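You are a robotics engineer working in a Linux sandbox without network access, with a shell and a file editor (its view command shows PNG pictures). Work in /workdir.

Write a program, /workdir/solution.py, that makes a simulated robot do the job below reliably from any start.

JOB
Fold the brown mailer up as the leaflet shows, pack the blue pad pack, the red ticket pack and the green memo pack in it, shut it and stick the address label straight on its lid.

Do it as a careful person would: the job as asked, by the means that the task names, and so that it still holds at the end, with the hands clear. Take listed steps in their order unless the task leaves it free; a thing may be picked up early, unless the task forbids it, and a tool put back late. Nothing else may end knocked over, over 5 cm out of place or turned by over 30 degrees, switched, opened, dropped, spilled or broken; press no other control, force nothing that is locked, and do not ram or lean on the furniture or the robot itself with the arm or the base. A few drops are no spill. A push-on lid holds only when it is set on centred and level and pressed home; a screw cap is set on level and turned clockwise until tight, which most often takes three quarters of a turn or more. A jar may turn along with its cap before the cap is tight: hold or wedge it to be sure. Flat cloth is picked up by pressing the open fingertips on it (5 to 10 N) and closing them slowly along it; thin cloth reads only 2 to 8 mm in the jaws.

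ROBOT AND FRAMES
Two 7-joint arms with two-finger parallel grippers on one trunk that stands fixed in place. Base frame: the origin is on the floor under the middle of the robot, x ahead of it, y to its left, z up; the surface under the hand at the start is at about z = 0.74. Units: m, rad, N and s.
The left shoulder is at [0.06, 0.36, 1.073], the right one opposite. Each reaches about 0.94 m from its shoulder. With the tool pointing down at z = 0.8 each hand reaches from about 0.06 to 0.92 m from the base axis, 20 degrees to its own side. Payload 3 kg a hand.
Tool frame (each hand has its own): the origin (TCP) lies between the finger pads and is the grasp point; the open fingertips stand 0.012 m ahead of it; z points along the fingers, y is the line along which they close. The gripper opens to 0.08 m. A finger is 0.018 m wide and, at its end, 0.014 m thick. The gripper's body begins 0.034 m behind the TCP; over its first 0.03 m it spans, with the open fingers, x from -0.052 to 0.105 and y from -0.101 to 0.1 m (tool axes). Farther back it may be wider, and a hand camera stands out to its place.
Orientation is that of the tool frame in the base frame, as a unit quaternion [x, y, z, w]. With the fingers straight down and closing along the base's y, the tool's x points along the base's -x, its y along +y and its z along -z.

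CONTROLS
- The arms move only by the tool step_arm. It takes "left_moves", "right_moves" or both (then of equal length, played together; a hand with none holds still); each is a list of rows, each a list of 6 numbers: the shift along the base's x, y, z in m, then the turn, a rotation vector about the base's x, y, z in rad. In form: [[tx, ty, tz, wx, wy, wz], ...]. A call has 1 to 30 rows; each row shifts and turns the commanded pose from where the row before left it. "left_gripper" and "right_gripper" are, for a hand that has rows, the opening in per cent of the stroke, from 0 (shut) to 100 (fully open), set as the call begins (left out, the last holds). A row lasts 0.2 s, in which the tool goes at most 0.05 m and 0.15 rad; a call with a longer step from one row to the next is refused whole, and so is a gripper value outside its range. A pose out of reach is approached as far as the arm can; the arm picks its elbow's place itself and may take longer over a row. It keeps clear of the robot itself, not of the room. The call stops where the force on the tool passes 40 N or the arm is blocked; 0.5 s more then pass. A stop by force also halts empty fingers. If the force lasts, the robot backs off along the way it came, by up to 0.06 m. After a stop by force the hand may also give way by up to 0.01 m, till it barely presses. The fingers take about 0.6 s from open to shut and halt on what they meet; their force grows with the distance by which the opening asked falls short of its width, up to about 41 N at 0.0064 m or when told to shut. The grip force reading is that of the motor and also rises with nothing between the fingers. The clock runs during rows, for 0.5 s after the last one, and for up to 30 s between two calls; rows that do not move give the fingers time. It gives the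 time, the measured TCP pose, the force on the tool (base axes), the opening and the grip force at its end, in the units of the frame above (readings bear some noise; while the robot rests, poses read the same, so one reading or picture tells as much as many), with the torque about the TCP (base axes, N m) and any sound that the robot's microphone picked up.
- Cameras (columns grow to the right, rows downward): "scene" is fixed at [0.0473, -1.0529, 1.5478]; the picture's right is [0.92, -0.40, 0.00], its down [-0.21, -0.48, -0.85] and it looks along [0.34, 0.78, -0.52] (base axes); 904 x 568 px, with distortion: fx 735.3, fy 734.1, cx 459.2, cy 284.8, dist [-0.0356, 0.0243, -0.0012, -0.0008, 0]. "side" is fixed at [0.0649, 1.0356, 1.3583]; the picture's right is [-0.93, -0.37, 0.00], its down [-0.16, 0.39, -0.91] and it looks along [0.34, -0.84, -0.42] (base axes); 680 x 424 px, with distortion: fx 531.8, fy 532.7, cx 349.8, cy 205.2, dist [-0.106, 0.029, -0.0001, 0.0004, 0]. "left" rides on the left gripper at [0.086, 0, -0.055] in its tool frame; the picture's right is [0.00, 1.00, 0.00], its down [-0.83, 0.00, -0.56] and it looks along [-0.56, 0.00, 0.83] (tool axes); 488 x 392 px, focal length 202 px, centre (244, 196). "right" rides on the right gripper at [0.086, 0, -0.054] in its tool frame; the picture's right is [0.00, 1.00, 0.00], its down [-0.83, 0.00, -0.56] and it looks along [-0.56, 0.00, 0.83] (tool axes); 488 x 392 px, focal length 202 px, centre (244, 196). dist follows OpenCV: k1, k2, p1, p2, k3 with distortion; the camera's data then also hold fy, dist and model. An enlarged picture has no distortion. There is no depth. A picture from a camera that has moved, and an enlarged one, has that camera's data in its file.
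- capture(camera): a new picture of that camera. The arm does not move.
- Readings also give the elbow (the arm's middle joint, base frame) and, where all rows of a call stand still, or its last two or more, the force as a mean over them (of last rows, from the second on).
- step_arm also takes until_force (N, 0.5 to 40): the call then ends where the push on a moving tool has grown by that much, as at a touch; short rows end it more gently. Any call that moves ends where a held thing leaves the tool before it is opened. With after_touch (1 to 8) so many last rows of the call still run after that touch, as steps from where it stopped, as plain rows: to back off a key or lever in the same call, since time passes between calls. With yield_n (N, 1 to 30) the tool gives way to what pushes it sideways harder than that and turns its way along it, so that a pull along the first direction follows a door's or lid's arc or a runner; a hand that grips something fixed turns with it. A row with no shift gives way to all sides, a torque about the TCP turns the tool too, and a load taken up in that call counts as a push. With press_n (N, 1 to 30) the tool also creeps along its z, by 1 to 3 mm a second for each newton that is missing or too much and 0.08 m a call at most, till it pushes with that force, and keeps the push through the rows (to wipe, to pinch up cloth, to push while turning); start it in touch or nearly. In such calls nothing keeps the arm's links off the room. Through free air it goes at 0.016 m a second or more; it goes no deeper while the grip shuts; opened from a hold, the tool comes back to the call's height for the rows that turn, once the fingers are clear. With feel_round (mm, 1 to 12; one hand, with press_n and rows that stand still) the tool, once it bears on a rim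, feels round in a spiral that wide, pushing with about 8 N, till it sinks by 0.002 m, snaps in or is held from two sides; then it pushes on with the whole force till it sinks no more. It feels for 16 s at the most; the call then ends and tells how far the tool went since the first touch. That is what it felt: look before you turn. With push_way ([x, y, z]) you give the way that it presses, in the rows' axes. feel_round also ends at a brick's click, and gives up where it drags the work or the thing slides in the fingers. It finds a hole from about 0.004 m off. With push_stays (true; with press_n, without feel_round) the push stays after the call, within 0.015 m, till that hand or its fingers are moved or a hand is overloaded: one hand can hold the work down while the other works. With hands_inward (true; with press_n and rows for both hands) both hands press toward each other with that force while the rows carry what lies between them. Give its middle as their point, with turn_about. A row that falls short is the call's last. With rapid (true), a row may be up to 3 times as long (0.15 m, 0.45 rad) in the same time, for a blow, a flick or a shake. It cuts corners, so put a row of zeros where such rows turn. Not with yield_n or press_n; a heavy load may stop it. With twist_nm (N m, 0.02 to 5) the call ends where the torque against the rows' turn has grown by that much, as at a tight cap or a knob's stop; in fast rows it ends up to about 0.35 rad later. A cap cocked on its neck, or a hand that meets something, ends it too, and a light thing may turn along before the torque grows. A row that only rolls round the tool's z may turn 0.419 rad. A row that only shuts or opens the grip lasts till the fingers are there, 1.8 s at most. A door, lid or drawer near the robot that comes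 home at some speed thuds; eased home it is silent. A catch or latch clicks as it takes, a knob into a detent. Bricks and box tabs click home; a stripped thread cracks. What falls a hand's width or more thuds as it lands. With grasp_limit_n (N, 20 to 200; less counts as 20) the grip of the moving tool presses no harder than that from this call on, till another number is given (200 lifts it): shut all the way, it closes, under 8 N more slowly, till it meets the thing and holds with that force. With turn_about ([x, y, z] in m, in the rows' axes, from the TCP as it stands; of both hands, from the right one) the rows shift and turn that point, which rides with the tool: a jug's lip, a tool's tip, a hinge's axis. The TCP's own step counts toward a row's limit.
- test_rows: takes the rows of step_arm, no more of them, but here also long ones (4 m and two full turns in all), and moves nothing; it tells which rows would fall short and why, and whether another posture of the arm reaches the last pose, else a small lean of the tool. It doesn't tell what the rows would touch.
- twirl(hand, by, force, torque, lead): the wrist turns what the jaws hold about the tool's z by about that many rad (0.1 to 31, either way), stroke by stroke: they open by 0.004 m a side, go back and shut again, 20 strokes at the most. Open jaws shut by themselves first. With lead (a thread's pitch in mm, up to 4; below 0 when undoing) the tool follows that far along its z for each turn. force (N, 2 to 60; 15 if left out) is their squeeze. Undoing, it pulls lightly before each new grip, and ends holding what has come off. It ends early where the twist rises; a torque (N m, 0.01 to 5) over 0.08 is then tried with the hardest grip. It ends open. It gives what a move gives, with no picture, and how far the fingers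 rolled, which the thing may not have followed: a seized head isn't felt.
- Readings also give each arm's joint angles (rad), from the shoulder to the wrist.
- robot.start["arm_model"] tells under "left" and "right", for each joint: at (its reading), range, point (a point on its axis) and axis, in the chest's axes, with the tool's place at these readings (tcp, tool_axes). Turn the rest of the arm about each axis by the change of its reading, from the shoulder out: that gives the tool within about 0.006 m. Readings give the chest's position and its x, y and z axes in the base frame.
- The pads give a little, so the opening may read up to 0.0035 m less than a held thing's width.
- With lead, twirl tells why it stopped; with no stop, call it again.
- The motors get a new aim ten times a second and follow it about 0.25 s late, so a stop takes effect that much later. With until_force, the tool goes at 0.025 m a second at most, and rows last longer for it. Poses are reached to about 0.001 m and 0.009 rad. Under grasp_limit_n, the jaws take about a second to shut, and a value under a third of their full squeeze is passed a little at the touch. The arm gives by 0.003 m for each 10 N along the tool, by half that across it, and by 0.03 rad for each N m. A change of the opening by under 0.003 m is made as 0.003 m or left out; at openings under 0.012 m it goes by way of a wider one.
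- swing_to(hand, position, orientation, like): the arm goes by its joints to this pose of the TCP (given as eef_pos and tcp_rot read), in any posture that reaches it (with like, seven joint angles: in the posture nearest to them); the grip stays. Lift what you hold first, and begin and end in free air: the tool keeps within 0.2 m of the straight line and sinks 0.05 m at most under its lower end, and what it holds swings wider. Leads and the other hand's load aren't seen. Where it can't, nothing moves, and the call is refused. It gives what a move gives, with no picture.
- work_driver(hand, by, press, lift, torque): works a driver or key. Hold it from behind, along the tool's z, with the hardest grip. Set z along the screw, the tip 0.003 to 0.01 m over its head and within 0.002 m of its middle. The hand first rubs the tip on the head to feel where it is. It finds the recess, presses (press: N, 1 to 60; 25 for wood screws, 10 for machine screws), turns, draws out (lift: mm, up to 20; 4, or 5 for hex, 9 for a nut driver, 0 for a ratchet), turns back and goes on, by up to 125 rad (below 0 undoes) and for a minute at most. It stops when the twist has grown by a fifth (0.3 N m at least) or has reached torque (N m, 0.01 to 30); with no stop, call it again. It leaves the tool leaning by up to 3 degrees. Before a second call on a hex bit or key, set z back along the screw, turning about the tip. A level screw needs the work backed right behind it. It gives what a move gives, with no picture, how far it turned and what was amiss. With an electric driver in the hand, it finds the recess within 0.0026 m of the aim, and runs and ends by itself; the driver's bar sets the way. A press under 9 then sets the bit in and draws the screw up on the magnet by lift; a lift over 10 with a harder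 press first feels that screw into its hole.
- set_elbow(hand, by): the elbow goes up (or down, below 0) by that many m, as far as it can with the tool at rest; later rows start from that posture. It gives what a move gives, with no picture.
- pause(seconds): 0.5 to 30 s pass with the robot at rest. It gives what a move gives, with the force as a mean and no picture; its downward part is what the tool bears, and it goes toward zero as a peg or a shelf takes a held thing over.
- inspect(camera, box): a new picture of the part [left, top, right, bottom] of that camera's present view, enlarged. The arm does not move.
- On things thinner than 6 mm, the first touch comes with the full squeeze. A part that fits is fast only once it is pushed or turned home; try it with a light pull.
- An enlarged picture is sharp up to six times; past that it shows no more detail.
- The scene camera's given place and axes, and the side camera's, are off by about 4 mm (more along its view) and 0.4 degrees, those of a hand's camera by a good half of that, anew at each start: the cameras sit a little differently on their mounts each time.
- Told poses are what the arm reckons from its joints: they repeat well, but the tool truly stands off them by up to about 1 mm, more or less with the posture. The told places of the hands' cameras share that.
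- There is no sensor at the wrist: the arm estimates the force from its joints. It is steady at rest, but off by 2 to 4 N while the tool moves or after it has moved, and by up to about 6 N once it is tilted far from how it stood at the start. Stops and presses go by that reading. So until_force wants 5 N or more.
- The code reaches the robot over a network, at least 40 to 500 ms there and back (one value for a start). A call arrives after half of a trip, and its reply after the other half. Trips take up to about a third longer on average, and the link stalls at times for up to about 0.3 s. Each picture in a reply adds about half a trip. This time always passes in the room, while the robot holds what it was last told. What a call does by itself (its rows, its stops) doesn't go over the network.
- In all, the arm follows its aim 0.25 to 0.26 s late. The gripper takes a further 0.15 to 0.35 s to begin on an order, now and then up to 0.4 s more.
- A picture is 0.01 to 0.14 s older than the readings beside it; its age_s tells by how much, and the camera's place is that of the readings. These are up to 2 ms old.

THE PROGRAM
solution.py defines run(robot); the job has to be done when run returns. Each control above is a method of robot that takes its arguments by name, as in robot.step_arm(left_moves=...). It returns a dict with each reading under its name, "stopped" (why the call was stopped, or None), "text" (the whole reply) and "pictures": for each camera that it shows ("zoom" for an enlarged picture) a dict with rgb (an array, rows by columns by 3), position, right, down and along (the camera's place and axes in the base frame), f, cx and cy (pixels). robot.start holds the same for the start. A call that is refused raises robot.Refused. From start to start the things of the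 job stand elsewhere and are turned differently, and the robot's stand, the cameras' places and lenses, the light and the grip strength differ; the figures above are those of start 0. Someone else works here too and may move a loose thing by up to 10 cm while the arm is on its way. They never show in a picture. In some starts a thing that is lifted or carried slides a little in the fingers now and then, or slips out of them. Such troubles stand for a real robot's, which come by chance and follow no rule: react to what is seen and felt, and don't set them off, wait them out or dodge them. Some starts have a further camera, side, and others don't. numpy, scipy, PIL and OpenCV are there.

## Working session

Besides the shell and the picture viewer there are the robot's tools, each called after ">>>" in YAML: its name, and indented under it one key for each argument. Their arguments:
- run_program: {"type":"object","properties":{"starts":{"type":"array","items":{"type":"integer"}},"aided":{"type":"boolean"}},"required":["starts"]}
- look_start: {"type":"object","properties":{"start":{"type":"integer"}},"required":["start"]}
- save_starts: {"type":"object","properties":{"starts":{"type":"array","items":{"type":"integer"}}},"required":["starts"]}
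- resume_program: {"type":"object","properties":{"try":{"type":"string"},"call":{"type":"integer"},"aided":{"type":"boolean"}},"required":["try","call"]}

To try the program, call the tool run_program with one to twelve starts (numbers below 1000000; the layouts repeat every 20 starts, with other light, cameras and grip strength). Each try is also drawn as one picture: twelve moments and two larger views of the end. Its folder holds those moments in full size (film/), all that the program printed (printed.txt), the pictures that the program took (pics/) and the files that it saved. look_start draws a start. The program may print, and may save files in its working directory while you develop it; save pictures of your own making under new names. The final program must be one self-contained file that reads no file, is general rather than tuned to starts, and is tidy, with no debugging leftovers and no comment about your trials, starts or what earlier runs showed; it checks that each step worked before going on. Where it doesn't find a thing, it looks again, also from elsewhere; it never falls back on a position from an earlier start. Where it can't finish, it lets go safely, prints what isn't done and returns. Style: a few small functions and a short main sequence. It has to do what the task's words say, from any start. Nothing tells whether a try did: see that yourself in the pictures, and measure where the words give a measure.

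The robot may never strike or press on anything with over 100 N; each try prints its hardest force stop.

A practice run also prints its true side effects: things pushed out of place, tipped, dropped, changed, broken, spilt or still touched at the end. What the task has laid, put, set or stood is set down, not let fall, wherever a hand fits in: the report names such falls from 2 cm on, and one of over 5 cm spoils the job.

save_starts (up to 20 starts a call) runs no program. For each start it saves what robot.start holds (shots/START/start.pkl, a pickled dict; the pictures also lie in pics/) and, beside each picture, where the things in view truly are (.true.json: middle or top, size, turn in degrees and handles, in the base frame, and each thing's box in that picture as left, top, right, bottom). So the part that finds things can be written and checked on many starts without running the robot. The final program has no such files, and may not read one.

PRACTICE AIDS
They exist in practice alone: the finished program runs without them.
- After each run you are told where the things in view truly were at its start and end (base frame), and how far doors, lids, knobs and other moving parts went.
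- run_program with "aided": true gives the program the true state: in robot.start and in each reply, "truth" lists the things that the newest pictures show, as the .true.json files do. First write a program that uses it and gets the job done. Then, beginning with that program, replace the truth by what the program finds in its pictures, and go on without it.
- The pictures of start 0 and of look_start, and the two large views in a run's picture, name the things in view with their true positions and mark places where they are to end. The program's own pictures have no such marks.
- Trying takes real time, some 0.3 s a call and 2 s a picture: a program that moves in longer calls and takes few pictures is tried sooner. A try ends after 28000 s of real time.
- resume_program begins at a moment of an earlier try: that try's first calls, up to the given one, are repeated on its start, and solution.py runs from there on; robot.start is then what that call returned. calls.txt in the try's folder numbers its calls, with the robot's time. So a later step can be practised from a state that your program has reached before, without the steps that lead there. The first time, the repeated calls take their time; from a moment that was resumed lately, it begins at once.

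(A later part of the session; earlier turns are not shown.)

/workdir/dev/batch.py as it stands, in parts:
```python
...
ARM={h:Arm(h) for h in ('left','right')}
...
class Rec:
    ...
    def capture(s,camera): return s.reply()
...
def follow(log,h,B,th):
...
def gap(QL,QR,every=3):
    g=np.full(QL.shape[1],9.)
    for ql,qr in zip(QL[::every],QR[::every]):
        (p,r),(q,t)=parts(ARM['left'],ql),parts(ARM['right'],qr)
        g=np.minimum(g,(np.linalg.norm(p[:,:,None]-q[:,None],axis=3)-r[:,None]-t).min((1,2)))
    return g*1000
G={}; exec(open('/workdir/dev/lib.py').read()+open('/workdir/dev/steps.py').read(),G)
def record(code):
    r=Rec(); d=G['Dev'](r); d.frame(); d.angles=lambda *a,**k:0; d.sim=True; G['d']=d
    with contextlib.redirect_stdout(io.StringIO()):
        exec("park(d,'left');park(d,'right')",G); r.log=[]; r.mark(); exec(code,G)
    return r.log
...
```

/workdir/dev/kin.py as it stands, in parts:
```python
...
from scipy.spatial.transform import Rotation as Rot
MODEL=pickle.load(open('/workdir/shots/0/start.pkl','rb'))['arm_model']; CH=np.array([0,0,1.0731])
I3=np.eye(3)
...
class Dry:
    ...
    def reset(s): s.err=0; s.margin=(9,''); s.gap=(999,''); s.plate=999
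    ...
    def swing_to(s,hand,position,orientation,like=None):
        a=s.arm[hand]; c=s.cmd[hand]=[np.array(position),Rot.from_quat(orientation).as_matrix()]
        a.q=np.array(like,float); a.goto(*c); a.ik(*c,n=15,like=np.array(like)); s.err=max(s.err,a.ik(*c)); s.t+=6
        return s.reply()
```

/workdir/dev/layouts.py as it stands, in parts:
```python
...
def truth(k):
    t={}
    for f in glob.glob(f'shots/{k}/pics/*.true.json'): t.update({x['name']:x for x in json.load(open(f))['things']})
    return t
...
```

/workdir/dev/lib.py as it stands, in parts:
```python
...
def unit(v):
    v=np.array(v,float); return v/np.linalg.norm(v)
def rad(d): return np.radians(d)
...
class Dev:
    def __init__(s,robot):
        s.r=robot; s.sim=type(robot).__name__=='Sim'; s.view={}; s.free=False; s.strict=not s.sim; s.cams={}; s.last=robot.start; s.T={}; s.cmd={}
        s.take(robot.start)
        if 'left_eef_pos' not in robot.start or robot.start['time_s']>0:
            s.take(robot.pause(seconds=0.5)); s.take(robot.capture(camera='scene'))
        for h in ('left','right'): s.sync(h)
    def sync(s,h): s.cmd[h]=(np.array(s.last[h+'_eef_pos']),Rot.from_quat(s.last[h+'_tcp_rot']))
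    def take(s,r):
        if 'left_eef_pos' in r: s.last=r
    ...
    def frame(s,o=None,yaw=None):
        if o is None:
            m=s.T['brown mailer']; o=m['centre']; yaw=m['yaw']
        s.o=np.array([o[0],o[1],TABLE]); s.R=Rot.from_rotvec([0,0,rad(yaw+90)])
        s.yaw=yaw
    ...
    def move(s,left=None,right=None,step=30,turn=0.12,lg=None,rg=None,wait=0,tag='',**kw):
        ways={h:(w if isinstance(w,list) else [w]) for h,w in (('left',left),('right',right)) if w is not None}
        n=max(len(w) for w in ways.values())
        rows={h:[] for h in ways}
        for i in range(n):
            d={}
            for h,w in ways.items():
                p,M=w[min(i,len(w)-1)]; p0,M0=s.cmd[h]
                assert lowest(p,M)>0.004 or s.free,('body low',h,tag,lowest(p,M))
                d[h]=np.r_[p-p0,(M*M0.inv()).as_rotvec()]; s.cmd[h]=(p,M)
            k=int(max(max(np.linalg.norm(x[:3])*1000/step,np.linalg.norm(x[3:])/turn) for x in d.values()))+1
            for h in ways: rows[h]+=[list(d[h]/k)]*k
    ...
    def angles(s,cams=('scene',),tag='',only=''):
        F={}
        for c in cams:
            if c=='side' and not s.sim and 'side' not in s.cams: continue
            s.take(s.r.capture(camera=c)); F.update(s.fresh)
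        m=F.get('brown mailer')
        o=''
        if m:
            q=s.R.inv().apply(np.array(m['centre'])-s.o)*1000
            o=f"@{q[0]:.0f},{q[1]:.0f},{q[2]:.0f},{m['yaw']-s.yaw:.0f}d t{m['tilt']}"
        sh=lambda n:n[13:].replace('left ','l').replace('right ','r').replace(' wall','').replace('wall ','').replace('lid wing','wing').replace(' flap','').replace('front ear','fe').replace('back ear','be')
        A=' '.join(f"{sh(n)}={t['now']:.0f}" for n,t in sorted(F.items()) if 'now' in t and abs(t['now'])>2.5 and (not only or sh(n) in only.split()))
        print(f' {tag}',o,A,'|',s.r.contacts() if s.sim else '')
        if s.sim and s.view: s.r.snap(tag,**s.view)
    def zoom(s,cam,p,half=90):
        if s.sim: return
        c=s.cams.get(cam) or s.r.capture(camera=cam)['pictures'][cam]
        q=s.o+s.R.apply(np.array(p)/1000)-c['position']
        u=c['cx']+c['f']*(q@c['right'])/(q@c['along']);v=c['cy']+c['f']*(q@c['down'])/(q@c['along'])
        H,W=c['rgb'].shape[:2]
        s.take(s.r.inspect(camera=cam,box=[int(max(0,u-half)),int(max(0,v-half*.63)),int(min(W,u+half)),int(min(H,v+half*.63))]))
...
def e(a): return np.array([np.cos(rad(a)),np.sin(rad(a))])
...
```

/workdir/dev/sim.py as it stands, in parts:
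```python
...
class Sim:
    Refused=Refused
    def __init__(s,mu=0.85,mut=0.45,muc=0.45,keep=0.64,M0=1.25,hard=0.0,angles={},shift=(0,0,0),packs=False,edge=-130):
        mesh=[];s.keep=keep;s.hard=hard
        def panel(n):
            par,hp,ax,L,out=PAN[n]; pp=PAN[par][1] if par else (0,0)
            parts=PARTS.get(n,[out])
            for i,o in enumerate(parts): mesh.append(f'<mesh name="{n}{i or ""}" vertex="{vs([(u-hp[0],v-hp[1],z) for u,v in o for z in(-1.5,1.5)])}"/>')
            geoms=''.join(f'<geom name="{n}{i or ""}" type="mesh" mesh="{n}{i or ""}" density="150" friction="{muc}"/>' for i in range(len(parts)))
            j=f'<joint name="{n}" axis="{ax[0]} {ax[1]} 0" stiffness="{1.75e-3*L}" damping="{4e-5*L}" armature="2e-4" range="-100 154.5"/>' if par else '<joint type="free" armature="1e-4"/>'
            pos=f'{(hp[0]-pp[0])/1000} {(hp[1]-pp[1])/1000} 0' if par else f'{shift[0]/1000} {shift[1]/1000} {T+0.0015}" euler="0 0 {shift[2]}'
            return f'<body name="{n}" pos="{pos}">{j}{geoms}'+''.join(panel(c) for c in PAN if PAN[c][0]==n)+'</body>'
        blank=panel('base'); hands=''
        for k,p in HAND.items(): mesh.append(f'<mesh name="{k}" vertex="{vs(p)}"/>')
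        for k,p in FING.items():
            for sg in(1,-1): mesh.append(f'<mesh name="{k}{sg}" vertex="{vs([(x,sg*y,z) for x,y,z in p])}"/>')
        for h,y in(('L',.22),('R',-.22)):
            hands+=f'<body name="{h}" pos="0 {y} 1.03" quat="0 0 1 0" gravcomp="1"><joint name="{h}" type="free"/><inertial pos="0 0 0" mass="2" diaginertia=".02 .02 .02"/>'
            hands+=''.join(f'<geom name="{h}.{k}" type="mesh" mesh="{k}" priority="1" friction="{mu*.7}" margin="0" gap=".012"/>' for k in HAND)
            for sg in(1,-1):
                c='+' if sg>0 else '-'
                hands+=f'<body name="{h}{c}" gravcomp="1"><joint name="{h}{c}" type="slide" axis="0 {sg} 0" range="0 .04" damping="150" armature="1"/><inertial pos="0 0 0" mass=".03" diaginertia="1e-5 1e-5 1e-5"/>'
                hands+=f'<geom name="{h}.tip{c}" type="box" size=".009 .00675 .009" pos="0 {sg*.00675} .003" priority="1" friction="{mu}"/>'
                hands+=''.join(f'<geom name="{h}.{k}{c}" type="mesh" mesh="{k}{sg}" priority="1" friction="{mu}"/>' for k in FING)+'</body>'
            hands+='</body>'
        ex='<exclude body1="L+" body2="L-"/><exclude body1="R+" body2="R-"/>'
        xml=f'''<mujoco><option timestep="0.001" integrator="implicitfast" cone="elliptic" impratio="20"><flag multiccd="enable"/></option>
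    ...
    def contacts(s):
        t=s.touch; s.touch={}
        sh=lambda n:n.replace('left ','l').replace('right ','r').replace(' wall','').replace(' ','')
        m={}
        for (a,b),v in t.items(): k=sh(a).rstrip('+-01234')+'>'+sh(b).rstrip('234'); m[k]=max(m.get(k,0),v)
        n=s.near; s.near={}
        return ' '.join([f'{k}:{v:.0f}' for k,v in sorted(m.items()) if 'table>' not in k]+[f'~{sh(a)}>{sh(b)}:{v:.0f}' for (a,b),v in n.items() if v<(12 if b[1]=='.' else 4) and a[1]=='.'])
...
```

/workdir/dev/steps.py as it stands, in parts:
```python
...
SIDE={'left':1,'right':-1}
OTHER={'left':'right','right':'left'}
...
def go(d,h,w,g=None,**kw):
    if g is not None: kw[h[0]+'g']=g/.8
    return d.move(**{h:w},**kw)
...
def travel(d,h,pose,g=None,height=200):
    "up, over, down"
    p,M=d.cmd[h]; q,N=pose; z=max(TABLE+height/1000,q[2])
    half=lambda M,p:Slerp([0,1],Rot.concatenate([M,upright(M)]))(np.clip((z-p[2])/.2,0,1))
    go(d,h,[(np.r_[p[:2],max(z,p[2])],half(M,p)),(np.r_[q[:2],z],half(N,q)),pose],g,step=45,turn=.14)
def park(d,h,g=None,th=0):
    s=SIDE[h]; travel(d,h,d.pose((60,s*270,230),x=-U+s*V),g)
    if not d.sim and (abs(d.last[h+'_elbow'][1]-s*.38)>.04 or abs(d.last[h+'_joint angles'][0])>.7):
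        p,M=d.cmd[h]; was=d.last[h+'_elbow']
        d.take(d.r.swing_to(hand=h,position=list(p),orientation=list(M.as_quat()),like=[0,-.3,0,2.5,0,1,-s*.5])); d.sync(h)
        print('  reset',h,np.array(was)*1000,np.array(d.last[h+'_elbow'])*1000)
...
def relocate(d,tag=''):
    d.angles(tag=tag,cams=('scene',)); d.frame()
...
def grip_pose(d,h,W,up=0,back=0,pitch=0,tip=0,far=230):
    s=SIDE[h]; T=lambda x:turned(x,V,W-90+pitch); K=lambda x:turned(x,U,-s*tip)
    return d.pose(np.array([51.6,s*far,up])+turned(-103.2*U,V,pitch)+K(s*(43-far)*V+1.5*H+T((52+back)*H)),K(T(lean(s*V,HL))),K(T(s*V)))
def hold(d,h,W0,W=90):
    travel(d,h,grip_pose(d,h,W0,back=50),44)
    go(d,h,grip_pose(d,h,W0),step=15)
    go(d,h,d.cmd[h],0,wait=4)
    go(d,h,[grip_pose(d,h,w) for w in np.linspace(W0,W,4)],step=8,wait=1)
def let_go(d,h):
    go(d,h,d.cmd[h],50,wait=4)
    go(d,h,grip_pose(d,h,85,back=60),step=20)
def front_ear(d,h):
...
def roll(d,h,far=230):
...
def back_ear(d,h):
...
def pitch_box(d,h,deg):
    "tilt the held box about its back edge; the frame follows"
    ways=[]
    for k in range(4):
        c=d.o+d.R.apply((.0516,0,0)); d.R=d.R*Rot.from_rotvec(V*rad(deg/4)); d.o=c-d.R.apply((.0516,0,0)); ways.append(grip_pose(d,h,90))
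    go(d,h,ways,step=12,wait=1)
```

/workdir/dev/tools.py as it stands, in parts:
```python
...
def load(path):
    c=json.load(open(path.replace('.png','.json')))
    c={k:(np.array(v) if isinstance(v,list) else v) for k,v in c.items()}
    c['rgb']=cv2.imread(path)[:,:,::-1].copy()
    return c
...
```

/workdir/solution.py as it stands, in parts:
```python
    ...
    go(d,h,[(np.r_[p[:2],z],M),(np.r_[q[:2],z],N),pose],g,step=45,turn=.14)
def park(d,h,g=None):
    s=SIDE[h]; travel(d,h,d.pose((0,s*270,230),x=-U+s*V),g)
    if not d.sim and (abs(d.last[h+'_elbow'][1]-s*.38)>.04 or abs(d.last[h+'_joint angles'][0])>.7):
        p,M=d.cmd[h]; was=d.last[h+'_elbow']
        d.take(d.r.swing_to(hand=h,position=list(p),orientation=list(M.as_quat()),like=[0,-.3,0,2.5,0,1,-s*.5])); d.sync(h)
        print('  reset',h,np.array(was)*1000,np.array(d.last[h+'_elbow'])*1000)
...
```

```bash
cd /workdir && cat >> dev/batch.py <<'E'
def chart(code,boxes,ths=np.arange(-2,2.01,.125)):
    log=record(code); B=np.repeat(np.array(boxes,float),len(ths),0); th=np.tile(ths,len(boxes)); n=len(ths)
    F={h:follow(log,h,B,th) for h in ARM}; print(code,len(log)); best={}
    for h in F:
        Q,mg,who,sv=F[h]; sc=np.minimum(mg,.45).reshape(-1,n); sc=np.minimum(sc,np.minimum(np.roll(sc,1,1),np.roll(sc,-1,1)))+sv.reshape(-1,n)*2; best[h]=sc.argmax(1)+np.arange(len(boxes))*n
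    g=gap(*[F[h][0][:,best[h]] for h in F],every=1)
    for i,b in enumerate(boxes):
        print(f'{str(b):18}',*[h[0].upper()+' '+''.join('.' if F[h][1][k]<0 else str(min(9,int(F[h][1][k]*10))) for k in range(i*n,i*n+n))+f' th{th[best[h][i]]:5.2f} sv{F[h][3][best[h][i]]:.3f}' for h in F],f'gap {g[i]:.0f}')
E
python - <<'E'
s=open('/workdir/dev/steps.py').read()
s=s.replace("K(s*(43-far)*V","K(s*(HV-far)*V").replace("HL=36","HL=36;HV=43")
open('/workdir/dev/steps.py','w').write(s)
E
cat > /tmp/t.py <<'E'
import sys; sys.path.insert(0,'/workdir/dev'); from batch import *
B=[(x,y,0) for x in (.36,.42,.48) for y in (-.1,0,.1)]
chart(f"HL=36;HV=43;hold(d,'right',78); front_ear(d,'left');roll(d,'left')",B)
chart(f"HL=15;HV=62;hold(d,'right',78); front_ear(d,'left');roll(d,'left')",B)
chart(f"HL=15;HV=62;hold(d,'left',78); front_ear(d,'right');roll(d,'right')",B)
E
time python /tmp/t.py
```

```text
HL=36;HV=43;hold(d,'right',78); front_ear(d,'left');roll(d,'left') 126
(0.36, -0.1, 0)    L .110.0......22222222..222.330.2.2 th 0.88 sv0.033 R ................................. th-1.88 sv0.072 gap 81
(0.36, 0, 0)       L 010...1.......00......111110...1. th 1.25 sv0.093 R ........01111.11110.............. th-0.62 sv0.078 gap 46
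(0.36, 0.1, 0)     L ................................. th 1.25 sv0.081 R ..0........0333...........22..... th-0.38 sv0.088 gap 30
(0.42, -0.1, 0)    L ..23.....33333333333333.333344.32 th 1.50 sv0.073 R 011001111110000000.......0110010. th-1.38 sv0.079 gap 52
(0.42, 0, 0)       L .2221......1111111111..22222212.1 th-1.75 sv0.068 R ......1223112222222222.........02 th-1.00 sv0.092 gap 47
(0.42, 0.1, 0)     L .11101......00000......11111101.. th-1.75 sv0.071 R ...1.....345400......33444444.... th-0.62 sv0.066 gap 17
(0.48, -0.1, 0)    L .445455555555555555555555.2212211 th-1.00 sv0.061 R 11122222222222222221111111112210. th-0.88 sv0.049 gap 64
(0.48, 0, 0)       L ...4....3333333333333333.33333322 th 1.25 sv0.045 R 3011344.333333333333333333011343. th-1.38 sv0.090 gap 81
(0.48, 0.1, 0)     L ...3.....1111111111112..22222.211 th 1.25 sv0.044 R .....2643331111111110.5555555.156 th 1.38 sv0.035 gap 76
HL=15;HV=62;hold(d,'right',78); front_ear(d,'left');roll(d,'left') 124
(0.36, -0.1, 0)    L .110.0......22222222..222.330.2.2 th 0.88 sv0.033 R ................................. th-1.12 sv0.074 gap 49
(0.36, 0, 0)       L 010...1.......00......111110...1. th 1.25 sv0.093 R .........11210.0...00000......... th-0.75 sv0.092 gap 18
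(0.36, 0.1, 0)     L ................................. th 1.25 sv0.081 R ............2443...3333.33333.... th-0.25 sv0.056 gap -5
(0.42, -0.1, 0)    L ..23.....33333333333333.333344.32 th 1.50 sv0.073 R .111111.00.000............111110. th 1.62 sv0.098 gap 20
(0.42, 0, 0)       L .2221......1111111111..22222212.1 th-1.75 sv0.068 R ......0333..111121.............02 th-1.00 sv0.086 gap 9
(0.42, 0.1, 0)     L .11101......00000......11111101.. th-1.75 sv0.071 R .........25540.44444444443344.... th-0.62 sv0.061 gap -11
(0.48, -0.1, 0)    L .445455555555555555555555.2212211 th-1.00 sv0.061 R 1112.221...11111111.........2.... th-0.50 sv0.015 gap 49
(0.48, 0, 0)       L ...4....3333333333333333.33333322 th 1.25 sv0.045 R .0124443..333322333333.3333333433 th-1.38 sv0.083 gap 49
(0.48, 0.1, 0)     L ...3.....1111111111112..22222.211 th 1.25 sv0.044 R .....164112055555555444444455.055 th 0.88 sv0.031 gap 49
HL=15;HV=62;hold(d,'left',78); front_ear(d,'right');roll(d,'right') 124
(0.36, -0.1, 0)    L 001021..33323333..3333...34422443 th 1.25 sv0.063 R ................................. th 1.88 sv0.083 gap -3
(0.36, 0, 0)       L .0..0121.....00000...0.01211.0121 th 1.25 sv0.094 R .........011111......000......... th-0.75 sv0.090 gap 19
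(0.36, 0.1, 0)     L ................................. th 1.12 sv0.081 R ............1332222.222222222.... th-0.38 sv0.090 gap 23
(0.42, -0.1, 0)    L 12220..44444433444444444..155554. th 1.62 sv0.070 R ..1.11.11.......00000......1.11.1 th 1.50 sv0.104 gap 49
(0.42, 0, 0)       L .01233............112111..33333.. th 1.50 sv0.099 R .011...1222222.1111111111.......1 th-0.88 sv0.047 gap 31
(0.42, 0.1, 0)     L 0111111...........0000.001111111. th 1.50 sv0.096 R .........134.333..33333333333.... th 1.38 sv0.047 gap 49
(0.48, -0.1, 0)    L ....555555554444444555555550610.. th-0.12 sv0.031 R 11222222..2211111111111......2... th-1.38 sv0.038 gap 49
(0.48, 0, 0)       L ..23...333333.333332223333..333.2 th 1.62 sv0.025 R 01122443333.3333333333333333.2444 th 1.88 sv0.071 gap 42
(0.48, 0.1, 0)     L ...22.........1111111.2..12222111 th 1.50 sv0.038 R .....043222222555555555555555..45 th 1.38 sv0.055 gap 39
real	0m2.464s
user	0m2.613s
sys	0m0.040s
```

```bash
cd /workdir && cat > /tmp/t.py <<'E'
import sys; sys.path.insert(0,'/workdir/dev'); from layouts import *
for k in range(20):
    t=truth(k); m=t['brown mailer']; o=np.array(m['centre'][:2])
    f=lambda n:(f"({t[n]['centre'][0]:.2f},{t[n]['centre'][1]:5.2f},{t[n]['yaw']:4.0f})" if n in t else '-'*17)
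    print(f"{k:2} box({o[0]:.2f},{o[1]:5.2f},{m['yaw']+90:3.0f}) feeder",f('label feeder'),'B',f('blue pad pack'),'R',f('red ticket pack'),'G',f('green memo pack'),[n for n in t if 'mailer' not in n and 'pack' not in n and 'label' not in n])
E
python /tmp/t.py; sed -n 1,200p runs/030_start18/printed.txt | tail -40
```

```text
 0 box(0.36,-0.10,-20) feeder (0.58,-0.33, -80) B (0.44, 0.20,  97) R (0.60, 0.19,  84) G (0.33, 0.20,  75) []
 1 box(0.41,-0.01,  2) feeder (0.55,-0.22, -75) B (0.54, 0.32,-169) R (0.58, 0.22,-166) G (0.34, 0.36,  65) []
 2 box(0.44, 0.02,-19) feeder (0.70,-0.28, -58) B (0.64, 0.26, 174) R (0.64, 0.14, -17) G (0.40, 0.23, -96) []
 3 box(0.37,-0.02, -5) feeder (0.58,-0.29,-108) B (0.56, 0.29, 167) R (0.64, 0.17, -15) G (0.34, 0.31, 158) []
 4 box(0.53, 0.00, 13) feeder (0.69,-0.22, -82) B (0.63, 0.34,-149) R (0.63, 0.24, 179) G (0.44, 0.35,-125) []
 5 box(0.41, 0.10, -4) feeder (0.61,-0.17, -75) B (0.61, 0.41,-138) R (0.60, 0.28, 180) G (0.39, 0.38,  18) []
 6 box(0.40, 0.11,-12) feeder (0.65,-0.15, -67) B (0.69, 0.35,  79) R (0.56, 0.31, 161) G (0.57, 0.42,  48) []
 7 box(0.49,-0.13, -1) feeder (0.64,-0.33,-101) B (0.75, 0.13,  48) R (0.39, 0.15,  97) G (0.54, 0.17,   7) []
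 8 box(0.37,-0.05,-16) feeder (0.54,-0.31, -92) B (0.52, 0.23,-174) R (0.56, 0.13,-166) G (0.38, 0.26,  37) []
 9 box(0.48, 0.09,-33) feeder ----------------- B (0.68, 0.35, 148) R (0.70, 0.24,   9) G (0.41, 0.32, 123) []
10 box(0.53,-0.01,-15) feeder (0.70,-0.29, -89) B (0.73, 0.25, 151) R (0.73, 0.14,  30) G (0.49, 0.24,  83) []
11 box(0.50,-0.03,-18) feeder ----------------- B (0.63, 0.30,  29) R (0.75, 0.20, -98) G (0.42, 0.25,-121) []
12 box(0.45,-0.08, 14) feeder (0.71,-0.30,-118) B (0.60, 0.26,  28) R (0.62, 0.12,-177) G (0.42, 0.25, 101) []
13 box(0.48,-0.12,  0) feeder (0.62,-0.33, -83) B (0.57, 0.22,  45) R (0.67, 0.10,-166) G (0.38, 0.18,  84) []
14 box(0.40, 0.06, 15) feeder (0.62,-0.18,-111) B (0.64, 0.35,  23) R (0.60, 0.25, 165) G (0.39, 0.34,  71) []
15 box(0.45,-0.06, 21) feeder (0.68,-0.34, -85) B (0.69, 0.26, -55) R (0.64, 0.14,  -6) G (0.42, 0.24, 132) []
16 box(0.48, 0.11,-28) feeder (0.60,-0.20,-106) B (0.66, 0.40,  71) R (0.53, 0.38,-147) G (0.36, 0.40,  57) []
17 box(0.38,-0.08, 13) feeder (0.56,-0.31, -68) B (0.48, 0.24,  97) R (0.63, 0.24,-139) G (0.36, 0.25,-127) []
18 box(0.40,-0.03, -5) feeder (0.61,-0.30,-122) B (0.60, 0.23,-161) R (0.58, 0.14, 178) G (0.36, 0.24,-151) []
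19 box(0.50, 0.14,-16) feeder (0.66,-0.19, -74) B (0.68, 0.29, 145) R (0.44, 0.41, -79) G (0.63, 0.41,  97) []
 held @-1,-0,2,0d t0 front=90 | 
[91.8] x: R tip[ 27.2 -43.9 141.6] err[-0.6 -0.9  0. ] 0.4d F[-1.9 -1.5 -1.9] w2.9
 base up @28,-1,48,0d t64 back=63 front=51 | 
 base 20 @3,-1,20,0d t20 back=20 front=78 | 
 base down @0,0,2,0d t0 back=20 front=90 | 
 under @0,-1,3,0d t2 back=35 front=92 | 
 let go @-1,-2,3,-1d t2 back=34 front=82 | 
 pinned @-6,-5,2,-1d t0  | 
 back 60 @-6,-5,4,-1d t1 lid=5 | 
 back 100 @-6,-5,7,-1d t2 lid=7 | 
 back 130 @-6,-5,8,-1d t3 lid=7 | 
 back 142 @-6,-5,9,-1d t4 lid=12 rbe=-4 router=3 | 
 back off @-7,-4,2,-1d t0 back=79 front=82 | 
 back @-7,-5,2,-1d t0 back=79 front=82 | 
 held @0,0,2,0d t0 back=77 front=90 | 
 behind @0,0,2,0d t0 back=75 front=90 | 
 be 30 @0,0,2,0d t0 back=91 front=90 lbe=19 | 
 be 90 @0,-1,2,0d t0 back=91 front=90 lbe=92 | 
  SHORT  ['left hand out of reach, approached as far as the arm can: row 8 (row 8: the arm would meet the other arm; short by 0.004 m and 0.017 rad)']
Traceback (most recent call last):
  File "solution.py", line 262, in run
    back_ear(d,'left'); front_ear(d,'left'); park(d,'left')
    ~~~~~~~~^^^^^^^^^^
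  File "solution.py", line 250, in back_ear
    go(d,h,[F(*g) for g in gs],step=8,wait=1); d.angles(tag=f'be {gs[-1][0]}')
    ~~^^^^^^^^^^^^^^^^^^^^^^^^^^^^^^^^^^^^^^^
  File "solution.py", line 119, in go
    return d.move(**{h:w},**kw)
           ~~~~~~^^^^^^^^^^^^^^
  File "solution.py", line 59, in move
    if s.strict: raise RuntimeError('short')
                 ^^^^^^^^^^^^^^^^^^^^^^^^^^^
RuntimeError: short
```

```bash
cd /workdir
cat > dev/plan.py <<'E'
class Kin:
    def __init__(s,start,h):
        m=start['arm_model'][h]; ch=np.array(start['chest position']); s.s=1 if h=='left' else -1
        s.q0=np.array(m['at']); s.lim=np.array(m['range']); s.P=np.array(m['point'])+ch
        s.A=np.array([unit(a) for a in m['axis']]); s.tcp=np.array(m['tcp'])+ch; s.M=np.array(m['tool_axes']).T
        s.K=np.array([np.cross(np.eye(3),a) for a in s.A]); s.K2=s.K@s.K
    def fk(s,q):
        N=len(q); t=(q-s.q0)[:,:,None,None]; Rs=np.eye(3)+np.sin(t)*s.K+(1-np.cos(t))*s.K2
        R=np.tile(np.eye(3),(N,1,1)); t=np.zeros((N,3)); P=np.empty((N,7,3)); A=np.empty((N,7,3))
        for i in range(7):
            P[:,i]=R@s.P[i]+t; A[:,i]=R@s.A[i]; R=R@Rs[:,i]; t=P[:,i]-R@s.P[i]
        return R@s.tcp+t,R@s.M,P,A
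    def step(s,q,p,M,q1=None):
        x,R,P,A=s.fk(q); e=np.c_[p-x,Rot.from_matrix(M@R.transpose(0,2,1)).as_rotvec()*.2]
        J=np.concatenate([np.cross(A,x[:,None]-P),A*.2],2).transpose(0,2,1)
        Ji=J.transpose(0,2,1)@np.linalg.inv(J@J.transpose(0,2,1)+1e-5*np.eye(6)); dq=(Ji@e[...,None])[...,0]
        if q1 is not None: dq+=(np.eye(7)-Ji@J)[:,:,0]*(q1-q[:,0])[:,None]
        return q+dq*np.minimum(1,.3/(np.abs(dq).max(1,keepdims=True)+1e-9)),P,J
    def postures(s,now,p,M):
        b=-np.arctan2(*(p-s.P[0])[1::-1]); q1=b-s.s*np.arange(-1.25,1.26,.125); q=np.tile(now,(len(q1),1))
        for k in range(63): q=s.step(q,p,M.as_matrix(),q1 if k<60 else None)[0]
        return q
    def rate(s,q,path,o,v):
        worst=np.full((3,len(q)),9.); Q=[]
        for (p0,M0),(p,M) in zip(path,path[1:]):
            w=(M*M0.inv()).as_rotvec(); n=int(max(np.linalg.norm(p-p0)/.015,np.linalg.norm(w)/.05))+1
            for k in range(1,n+1):
                q,P,J=s.step(q,p0+(p-p0)*k/n,(Rot.from_rotvec(w*k/n)*M0).as_matrix())
                worst=np.minimum(worst,[np.minimum(q-s.lim[:,0],s.lim[:,1]-q).min(1)/.3,np.linalg.svd(J,compute_uv=False)[:,-1]/.06,((s.s*(P[:,3:5]-o)@v).min(1)-.04)/.08])
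        return worst
def prepare(d,hands,fn):
    "rehearse fn, then put each of the hands in the posture that suits it best"
    keep=(dict(d.cmd),d.o,d.R); d.paths={h:[d.cmd[h]] for h in SIDE}; fn(); paths=d.paths; d.paths=None; d.cmd,d.o,d.R=keep
    if d.sim: return
    for h in hands.split():
        K=d.kin[h]; p,M=d.cmd[h]; now=np.array(d.last[h+'_joint angles']); q=np.r_[K.postures(now,p,M),now[None]]
        W=K.rate(q,paths[h],d.o,d.R.apply(V)); sc=np.minimum(W.min(0),1)+.05*np.minimum(W,2).mean(0)
        rob=np.minimum(sc[1:-2],np.minimum(sc[:-3],sc[2:-1])); k=rob.argmax()+1
        stay=sc[-1]>min(rob.max(),1)-.05 and rob[np.abs(q[1:-2]-now).max(1).argmin()]>min(rob.max(),1)-.15
        print('  plan',h,''.join('.' if x<0 else str(min(9,int(x*10))) for x in sc),'stay' if stay else k,np.array2string(W[:,-1 if stay else k],precision=2))
        if not stay: d.take(d.r.swing_to(hand=h,position=list(p),orientation=list(M.as_quat()),like=list(q[k]))); d.sync(h)
def perform(d,hands,fn): prepare(d,hands,fn); fn()
E
python - <<'E'
s=open('/workdir/dev/lib.py').read()
s=s.replace("s.last=robot.start; s.T={}; s.cmd={}","s.last=robot.start; s.T={}; s.cmd={}; s.paths=None\n        s.kin={h:Kin(robot.start if 'arm_model' in robot.start else MODEL,h) for h in ('left','right')}")
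s=s.replace("        n=max(len(w) for w in ways.values())\n","        if s.paths:\n            for h,w in ways.items(): s.paths[h]+=w; s.cmd[h]=w[-1]\n            return\n        n=max(len(w) for w in ways.values())\n")
s=s.replace("    def sync(s,h): s.cmd[h]=","    def sync(s,h):\n        if not s.paths: s.cmd[h]=")
s=s.replace("        F={}\n        for c in cams:","        if s.paths: return\n        F={}\n        for c in cams:")
s=s.replace("        if s.sim: return\n        c=s.cams","        if s.sim or s.paths: return\n        c=s.cams")
import pickle
st=pickle.load(open('/workdir/shots/0/start.pkl','rb'))
s+="\nMODEL="+repr({'arm_model':st['arm_model'],'chest position':[0,0,1.0731]})+"\n"
open('/workdir/dev/lib.py','w').write(s+open('/workdir/dev/plan.py').read())
s=open('/workdir/dev/steps.py').read()
old=s[s.index('def park'):s.index('def pin')]
s=s.replace(old,'''def park(d,h,g=None):
    s=SIDE[h]; travel(d,h,(np.array([.48,d.o[1]+s*.31,.99]),Rot.from_rotvec([0,0,-s*rad(45)])*Rot.from_quat([0,1,0,0])),g)
''')
s=s.replace("HL=36;HV=43","HL=20;HV=58")
s+='''def slide(d,h,du,dv,dyaw=0):
    ways=[]; o0,R0=d.o,d.R
    for k in (.25,.5,.75,1):
        d.o=o0+R0.apply((du*k/1000,dv*k/1000,0)); d.R=R0*Rot.from_rotvec(H*rad(dyaw*k)); ways.append(grip_pose(d,h,90,up=.5*(k<1)))
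    go(d,h,ways,step=12,wait=1)
    if not d.paths: d.yaw+=dyaw
'''
open('/workdir/dev/steps.py','w').write(s)
E
rm dev/plan.py
cat > dev/e3.py <<'E'
SIM=dict(angles={'front wall':80,'back wall':79},edge=-100)
def side(d,h,shift,far):
    o=OTHER[h]
    def take(): hold(d,o,80); d.angles(tag='held'); slide(d,o,*shift); d.angles(tag='slid'); pitch_box(d,o,30); d.angles(tag='pitched')
    def ear1(): back_ear(d,h); park(d,h); pitch_box(d,o,-30)
    def ear2(): front_ear(d,h); park(d,h)
    def wall(): roll(d,h,far); park(d,h)
    def off(): let_go(d,o); park(d,o)
    prepare(d,o,lambda:(take(),ear1(),ear2(),wall(),off()))
    take(); perform(d,h,ear1); perform(d,h,ear2); perform(d,h,wall); off(); relocate(d,h+' side')
def run(robot):
    d=Dev(robot); d.frame()
    park(d,'left'); park(d,'right')
    side(d,'left',(80,10,0),230)
    side(d,'right',(-10,90,5),85)
    d.zoom('scene',(0,0,80),130)
E
cat > dev/dry.py <<'E'
import sys,numpy as np
sys.path.insert(0,'/workdir/dev'); from kin import Dry
G={}; exec(open('dev/lib.py').read()+open('dev/steps.py').read()+open(sys.argv[1]).read(),G)
D=G['Dev']
def angles(s,tag='',**k):
    if s.paths: return
    r=s.r; r.box=(s.o[0],s.o[1],s.yaw+90); s.take(r.capture('scene'))
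    if r.err>.002 or r.margin[0]<.15 or r.gap[0]<40: print(f'   {tag}: err {r.err*1000:.0f} margin {r.margin[0]:.2f} {r.margin[1]} gap {r.gap[0]:.0f} {r.gap[1]}')
    r.reset()
D.angles=angles; D.zoom=D.show=lambda *a,**k:0
for b in eval(sys.argv[2]): print('==',b); G['run'](Dry(*b))
E
time python dev/dry.py dev/e3.py "[(.367,-.032,-7)]"; python dev/sim.py dev/e3.py
```

```text
== (0.367, -0.032, -7)
  plan right 4542000000.........0.. 1 [0.48 1.19 0.53]
   held: err 0 margin 0.15 r4 gap 276 body-body
  plan left ..78888777789999971648 15 [1.56 1.06 1.57]
  plan left .677777777777764165417 stay [1.08 0.7  1.6 ]
  plan left ...01123344555566662.6 stay [1.56 0.89 0.56]
   leaned: err 0 margin 0.78 l4 gap 38 body-body
  plan left 2..1433333321234434243 stay [0.75 0.46 0.33]
  plan right 78882799887765556788.8 7 [1.49 0.84 1.71]
  plan right ..66677822678888888777 13 [1.12 0.75 1.67]
  plan right ...0147666666655443326 stay [1.31 0.65 0.59]
   leaned: err 0 margin 0.82 r4 gap 38 body-body
== 
 held @0,-0,2,0d t0 back=78 front=90 | R.tip>front:22
 slid @0,-0,2,0d t0 back=78 front=90 | R.tip>front:21
 pitched @-0,-0,2,0d t30 back=74 front=90 | R.tip>front:22
 behind @-0,0,2,0d t30 back=74 front=90 | L.tip>table:45 R.tip>front:22
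 be 30 @-2,0,1,1d t30 back=91 front=90 lbe=14 lid=-3 | L.shank>lbackear:4 L.tip>lbackear:6 L.tip>table:32 R.body>lid:1 R.body>rlidwing:0 R.tip>front:22 ~L.body>llidwing:1 ~R.body>lid:0 ~R.body>rlidwing:0
 be 90 @-0,-2,2,0d t29 back=88 front=91 lbe=88 | L.tip>lbackear:3 R.body>lid:1 R.body>rlidwing:1 R.tip>front:23 ~R.body>rlidwing:0 ~R.body>lid:0
 be 153 @0,-1,2,-0d t29 back=67 front=91 lbe=148 | L.tip>lbackear:5 R.tip>front:22 ~R.body>lid:0 ~R.body>rlidwing:0 ~L.cam>lfrontear:3
 be off @-0,-0,2,0d t30 back=75 front=90 lbe=87 | L.tip>lbackear:3 R.tip>front:22 ~L.cam>lfrontear:3
 fe 60 @4,-5,2,-4d t0 back=78 front=91 lbe=87 lfe=48 | L.shank>lfrontear:4 R.tip>front:36
 fe 120 @0,-1,2,-0d t0 back=78 front=90 lbe=87 lfe=122 | L.shank>lfrontear:7 R.tip>front:39
 fe 152 @-1,-1,2,0d t0 back=78 front=90 lbe=87 lfe=150 | L.shank>lfrontear:4 R.tip>front:21
 fe off @0,-0,2,0d t0 back=78 front=90 lbe=87 lfe=88 | L.shank>lfrontear:5 R.tip>front:21
 raised @-0,-1,11,0d t6 back=77 front=85 lbe=87 lfe=88 | R.tip>front:23 rbackear>router:1
 lowered @-1,-5,3,-0d t1 back=78 front=90 lbe=87 lfe=88 linner=8 ltop=8 | L.tip>linner:6 R.tip>front:23 rbackear>router:1
 side 46 @0,-1,2,-0d t0 back=78 front=90 lbe=87 lfe=88 linner=5 louter=62 ltop=5 | L.shank>linner1:1 L.tip>linner:9 R.tip>front:22
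 yawed @0,-1,2,-0d t1 back=78 front=90 lbe=87 lfe=89 linner=5 louter=76 ltop=5 | L.tip>linner:2 R.tip>front:22 base>lfrontear:1 lfrontear>louter:0
 top 58 @0,-1,2,-0d t0 back=78 front=90 lbe=90 lfe=90 linner=9 louter=90 ltop=57 | L.shank>linner1:1 L.tip>linner:3 R.tip>front:21 lbackear>louter:1 lfrontear>louter:3
 top 92 @1,-1,2,-0d t0 back=78 front=90 lbe=90 lfe=90 linner=11 louter=88 ltop=91 | L.tip>linner:4 R.tip>front:21 lbackear>linner:2 lbackear>louter:2 lbackear>lwalltop:5 lfrontear>louter:3
 roll 105,12 w46 @0,-1,2,0d t0 back=78 front=90 lbe=89 lfe=90 linner=29 louter=88 ltop=91 | L.tip>linner:4 L.tip>louter:6 R.tip>front:21 lbackear>linner:5 lbackear>louter:2 lbackear>lwalltop:10 lfrontear>louter:2
 roll 108,25 w39 @0,-1,2,0d t0 back=78 front=90 lbe=89 lfe=90 linner=44 louter=89 ltop=91 | L.tip>linner:5 L.tip>louter:3 R.tip>front:22 lbackear>linner:4 lbackear>louter:4 lbackear>lwalltop:8
 roll 108,38 w32 @0,-1,2,0d t0 back=78 front=90 lbe=90 lfe=90 linner=58 louter=89 ltop=91 | L.tip>linner:9 L.tip>louter:8 R.tip>front:21 lbackear>linner:4 lbackear>louter:1 lbackear>lwalltop:8
 leaned @0,-1,2,0d t0 back=78 front=90 lbe=90 lfe=90 linner=69 louter=89 ltop=91 | L.tip>linner:4 L.tip>louter:7 R.tip>front:20 lbackear>lwalltop:8 ~L.body>R.body:6
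 w28 @0,-1,2,0d t0 back=78 front=90 lbe=90 lfe=90 linner=73 louter=89 ltop=90 | L.tip>linner:4 L.tip>louter:8 R.tip>front:20 lbackear>linner:2 lbackear>louter:1 lbackear>lwalltop:5 lfrontear>louter:4 ~L.body>R.body:6
 w22 @0,-0,2,0d t0 back=78 front=90 lbe=90 lfe=90 linner=89 louter=89 ltop=81 | L.tip>linner:7 L.tip>louter:8 R.tip>front:21 base>linner1:8 lbackear>linner:2 lbackear>louter:1 lbackear>lwalltop:1 ~L.body>R.body:8
 w19 @0,-2,2,-0d t0 back=78 front=90 lbe=90 lfe=90 linner=111 louter=90 ltop=69 | L.tip>linner:42 L.tip>louter:44 R.tip>front:20 base>linner1:5 lbackear>linner:12 lbackear>louter:6 lfrontear>linner:15 lfrontear>linner1:4 lfrontear>louter:11
 upright @0,-1,2,0d t0 back=78 front=90 lbe=90 lfe=90 linner=117 louter=90 ltop=63 | L.body>lwalltop:17 L.tip>linner:45 L.tip>louter:43 R.tip>front:20 lbackear>linner:30 lbackear>louter:21 lfrontear>linner:22 lfrontear>linner1:6 lfrontear>louter:12 ~L.body>lwalltop:0
[96.6] down: L tip[ 6.9 79.5 31. ] err[0. 0. 0.] 0.0d F[-0.1 -0.2  0.2] w8.9
      
 down @0,-1,2,0d t0 back=78 front=90 lbe=90 lfe=90 linner=116 louter=90 ltop=64 | L.tip>linner:45 L.tip>louter:42 R.tip>front:20 lbackear>linner:24 lbackear>louter:16 lfrontear>linner:17 lfrontear>linner1:3 lfrontear>louter:7
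 up @0,-1,2,0d t0 back=78 front=90 lbe=87 lfe=88 linner=68 louter=49 ltop=50 | L.tip>linner:41 L.tip>louter:41 R.tip>front:21 lbackear>linner:9 lbackear>louter:4 lfrontear>linner:16 lfrontear>linner1:1 lfrontear>louter:4
 left side @2,-1,2,0d t0 back=78 front=80 lbe=87 lfe=88 linner=67 louter=49 ltop=50 | R.tip>front:20
  STOPPED force over 40
  STOPPED force over 40
 held @-1,0,12,0d t11 back=79 front=80 lbe=94 lfe=92 linner=68 louter=51 ltop=50 | L.tip>linner:41 lbackear>linner:47 lfrontear>linner:20
  STOPPED force over 40
 slid @2,-90,2,-4d t0 back=77 front=80 lbe=87 lfe=88 linner=68 louter=49 ltop=50 | L.tip>linner:36 lbackear>linner:28 lfrontear>linner:21 lfrontear>louter:1
 pitched @8,-90,-23,-4d t0 back=78 front=80 lbe=87 lfe=88 linner=67 louter=49 ltop=50 | 
  STOPPED force over 40
 behind @-133,-18,-51,-12d t64 back=78 front=81 lbe=87 lfe=88 linner=67 lwing=-16 louter=50 ltop=50 tuck=-55 | L.body>llidwing:8 L.tip>linner:1 R.cam>rlidwing:3 R.mount>tuckflap:22 R.shank>tuckflap:29 R.tip>table:61 base>lbackear:7 lbackear>linner:1 lbackear>louter:2 rbackear>router:3 rfrontear>router:1 ~L.body>llidwing:0 ~L.box>llidwing:0 ~R.body>tuckflap:4 ~R.cam>rlidwing:0 ~L.body>lwalltop:2 ~L.body>linner:2
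 be 30 @-133,-18,-51,-12d t64 back=78 front=81 lbe=87 lfe=88 linner=67 lwing=-16 louter=50 ltop=50 tuck=-55 | R.tip>table:35
 be 90 @-133,-18,-51,-12d t64 back=78 front=81 lbe=87 lfe=88 linner=67 lwing=-16 louter=50 ltop=50 tuck=-55 | 
 be 153 @-129,-19,-47,-11d t67 back=79 front=81 lbe=87 lfe=88 linner=67 lwing=-16 louter=50 ltop=50 tuck=-46 | R.tip>lid:2
 be off @-132,-19,-50,-12d t64 back=78 front=81 lbe=87 lfe=88 linner=67 lwing=-16 louter=50 ltop=50 tuck=-56 | R.tip>lid:2
  STOPPED force over 40
 fe 60 @-127,-18,53,-2d t82 back=93 front=93 lbe=89 lfe=89 linner=68 lwing=-16 louter=53 ltop=51 lid=4 rfe=16 tuck=-50 | L.body>linner:28 L.mount>linner:2 L.tip>linner:14 R.cam>rfrontear:3 R.cam>router:1 base>lbackear:2 base>lfrontear:2 lbackear>linner:14 lbackear>louter:1 lfrontear>linner:1 lfrontear>louter:1 ~L.body>linner:0 ~R.body>front:2 ~R.cam>rfrontear:0 ~R.cam>router:0
 fe 120 @-127,-9,53,0d t84 back=93 front=93 lbe=89 lfe=89 linner=69 lwing=-16 louter=51 ltop=51 lid=6 rfe=36 tuck=-48 | L.mount>front:6 L.mount>linner:2 L.tip>linner:4 R.cam>rfrontear:10 base>lbackear:2 base>lfrontear:8 lbackear>linner:3 lbackear>louter:1 lfrontear>linner:3 lfrontear>louter:1 ~R.cam>rfrontear:0
 fe 152 @-132,1,53,-4d t85 back=93 front=93 lbe=89 lfe=89 linner=68 lwing=-16 louter=50 ltop=51 lid=6 rfe=66 tuck=-46 | L.mount>front:9 R.cam>rfrontear:11 base>lbackear:3 base>lfrontear:10 lbackear>louter:1 ~R.cam>rfrontear:0
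 fe off @-132,1,53,-3d t86 back=93 front=93 lbe=89 lfe=89 linner=68 lwing=-16 louter=50 ltop=51 lid=7 rfe=34 tuck=-44 | L.mount>front:7 R.cam>rfrontear:8 base>lbackear:4 base>lfrontear:10 lbackear>louter:1 ~R.cam>rfrontear:0
  STOPPED force over 40
 raised @-139,1,53,-11d t90 back=93 front=93 lbe=89 lfe=89 linner=68 lwing=-12 louter=50 ltop=50 lid=10 rfe=34 tuck=-39 | L.mount>front:40 base>lbackear:8 base>lfrontear:57 lbackear>louter:3 lfrontear>louter:10
  STOPPED force over 40
 lowered @-139,1,53,-1d t90 back=93 front=93 lbe=89 lfe=89 linner=68 lwing=-12 louter=50 ltop=50 lid=11 rfe=34 tuck=-39 | L.mount>front:43 base>lbackear:7 base>lfrontear:57 lfrontear>louter:4
 side 46 @-139,1,53,-13d t90 back=93 front=93 lbe=89 lfe=89 linner=68 lwing=-12 louter=50 ltop=50 lid=11 rfe=34 tuck=-39 | L.mount>front:3 base>lbackear:5 base>lfrontear:4
 yawed @-139,1,53,-12d t90 back=93 front=93 lbe=89 lfe=89 linner=68 lwing=-12 louter=50 ltop=50 lid=11 rfe=34 tuck=-39 | L.mount>front:4 base>lbackear:5 base>lfrontear:4
 top 58 @-139,1,53,-11d t89 back=93 front=93 lbe=89 lfe=89 linner=68 lwing=-12 louter=50 ltop=50 lid=10 rfe=34 tuck=-39 | L.mount>front:4 base>lbackear:5 base>lfrontear:4
 top 92 @-139,1,53,-10d t89 back=93 front=93 lbe=89 lfe=89 linner=68 lwing=-12 louter=50 ltop=50 lid=10 rfe=34 tuck=-39 | L.mount>front:4 base>lbackear:5 base>lfrontear:4
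 roll 105,12 w46 @-139,1,53,-10d t89 back=93 front=93 lbe=89 lfe=89 linner=68 lwing=-12 louter=50 ltop=50 lid=10 rfe=34 tuck=-39 | L.mount>front:4 base>lbackear:5 base>lfrontear:4 ~R.cam>rfrontear:1 ~R.cam>front:1
 roll 108,25 w39 @-139,1,53,1d t90 back=93 front=93 lbe=89 lfe=89 linner=68 lwing=-11 louter=50 ltop=50 lid=11 rfe=34 tuck=-39 | L.mount>front:4 R.cam>front:6 base>lbackear:6 base>lfrontear:8 ~R.cam>front:0 ~R.cam>rfrontear:0
 roll 108,38 w32 @-138,1,53,161d t90 back=93 front=93 lbe=89 lfe=89 linner=68 lwing=-11 louter=50 ltop=50 lid=12 rfe=34 tuck=-39 | L.box>R.body:6 L.mount>front:5 R.cam>front:10 base>lbackear:7 base>lfrontear:12 ~R.cam>rfrontear:0 ~R.cam>front:0 ~L.box>R.body:0
 leaned @-138,1,54,169d t91 back=93 front=93 lbe=89 lfe=89 linner=68 lwing=-10 louter=51 ltop=50 lid=13 rfe=34 tuck=-38 | L.box>R.body:31 L.mount>front:11 L.shank>front:5 R.cam>front:25 base>lbackear:7 base>lfrontear:31 lbackear>louter:1 lfrontear>louter:2 ~R.cam>rfrontear:1 ~L.box>R.body:0
 w28 @-138,3,54,169d t93 back=93 front=93 lbe=89 lfe=89 linner=68 lwing=-9 louter=53 ltop=50 lid=14 rfe=34 tuck=-36 | L.box>R.body:27 L.mount>front:6 L.shank>front:4 R.cam>front:35 base>lbackear:9 base>lfrontear:28 lbackear>louter:3 lfrontear>louter:3 ~R.cam>rfrontear:3
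 w22 @-138,3,54,169d t93 back=93 front=93 lbe=89 lfe=89 linner=68 lwing=-9 louter=53 ltop=50 lid=14 rfe=34 tuck=-35 | L.shank>front:3 R.cam>front:28 base>lbackear:7 base>lfrontear:25 lbackear>louter:1 lfrontear>louter:0
 w19 @-138,3,55,169d t93 back=93 front=93 lbe=89 lfe=89 linner=68 lwing=-9 louter=53 ltop=50 lid=14 rfe=34 tuck=-35 | L.shank>front:3 R.cam>front:27 base>lbackear:7 base>lfrontear:25
 upright @-139,-2,55,169d t93 back=93 front=93 lbe=89 lfe=89 linner=68 lwing=-9 louter=50 ltop=50 lid=14 rfe=34 tuck=-36 | L.shank>front:4 R.cam>front:29 base>lbackear:21 base>lfrontear:24 lbackear>louter:0 rfrontear>router:6 ~R.cam>rfrontear:0
  STOPPED force over 40
[198.9] down: R tip[  4.2 -76.5  33.8] err[0. 0. 0.] 0.0d F[-0.7  0.5  3.7] w-0.0
      
 down @-138,-2,54,166d t92 back=93 front=93 lbe=89 lfe=89 linner=68 lwing=-10 louter=50 ltop=50 lid=14 rfe=34 tuck=-40 | L.shank>front:1 R.cam>front:43 base>lbackear:43 base>lfrontear:50 lbackear>louter:2 lfrontear>louter:1 linner>lid:10 rfrontear>router:1 ~R.cam>rfrontear:0
 up @-137,-3,53,-4d t89 back=93 front=93 lbe=89 lfe=89 linner=68 lwing=-13 louter=50 ltop=50 lid=11 rfe=34 tuck=-43 | L.mount>front:3 R.cam>front:4 base>lbackear:6 base>lfrontear:5 ~R.cam>rfrontear:0 ~R.cam>front:1
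 right side @-169,-7,49,1d t65 back=78 front=81 lbe=87 lfe=88 linner=67 lwing=-16 louter=50 ltop=50 rfe=34 tuck=-56 | L.mount>front:19 base>lbackear:4 base>lfrontear:27
took 26
real	0m1.235s
user	0m1.350s
sys	0m0.028s
```

```bash
cd /workdir && cat > dev/e1.py <<'E'
SIM=dict(angles={'front wall':80,'back wall':79},edge=-100)
def run(robot):
    global SL,T0
    SL,T0,P=robot.opt
    d=Dev(robot); d.frame()
    park(d,'left'); park(d,'right')
    hold(d,'right',80); pitch_box(d,'right',P); robot.contacts(); back_ear(d,'left')
E
sed -i 's/def __init__(s,mu=0.85,/def __init__(s,opt=None,mu=0.85,/; s/mesh=\[\];s.keep=keep/s.opt=opt;mesh=[];s.keep=keep/' dev/sim.py
python dev/sim.py dev/e1.py "opt=(8,40,30)" "opt=(0,40,30)" | cut -c1-230
```

```text
== opt=(8,40,30)
 behind @-0,-1,2,-0d t30 back=76 front=90 | L.shank>lbackear:2 R.tip>front:22
 be 30 @-3,-0,1,2d t30 back=91 front=90 lbe=13 lid=-3 | L.mount>llidwing:7 L.shank>lbackear:10 L.tip>lbackear:4 R.body>lid:1 R.body>rlidwing:1 R.tip>front:24 ~L.body>llidwing:0 ~R.body>lid:0 ~R.body>rlidwing:0
 be 90 @-0,-2,2,0d t28 back=88 front=92 lbe=88 | L.box>llidwing:7 L.tip>lbackear:4 R.body>lid:2 R.body>rlidwing:1 R.tip>front:25 ~R.body>lid:0 ~R.body>rlidwing:0 ~L.box>llidwing:0
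 be 153 @0,-2,2,-0d t29 back=67 front=91 lbe=149 | L.shank>lbackear:3 L.tip>lbackear:7 R.tip>front:20 ~R.body>lid:0 ~R.body>rlidwing:0
 be off @-0,-0,2,0d t30 back=75 front=90 lbe=88 | L.tip>lbackear:3 R.tip>front:20
== opt=(0,40,30)
 behind @-0,-2,2,-1d t30 back=76 front=90 | L.mount>llidwing:4 L.shank>lbackear:7 R.tip>front:22
 be 30 @-3,-1,1,2d t29 back=90 front=91 lbe=14 lid=-3 | L.mount>llidwing:9 L.shank>lbackear:16 R.body>lid:1 R.body>rlidwing:1 R.tip>front:23 ~L.body>lid:1 ~L.body>llidwing:1 ~R.body>lid:0 ~R.body>rlidwing:0
 be 90 @-1,-2,2,-0d t30 back=80 front=91 lbe=87 lwing=18 | L.box>llidwing:13 L.shank>lbackear:10 L.tip>lbackear:5 R.body>lid:3 R.body>rlidwing:2 R.tip>front:26 ~L.body>llidwing:4 ~L.box>llidwing:0 ~R.body>lid:0 ~R.body>rlidwing:0
 be 153 @0,-1,2,-0d t30 back=66 front=90 lbe=148 lwing=18 | L.shank>lbackear:6 L.tip>lbackear:4 R.tip>front:21
 be off @-0,-0,2,0d t30 back=75 front=90 lbe=87 lwing=18 | L.tip>lbackear:3 R.tip>front:22
took 7
```

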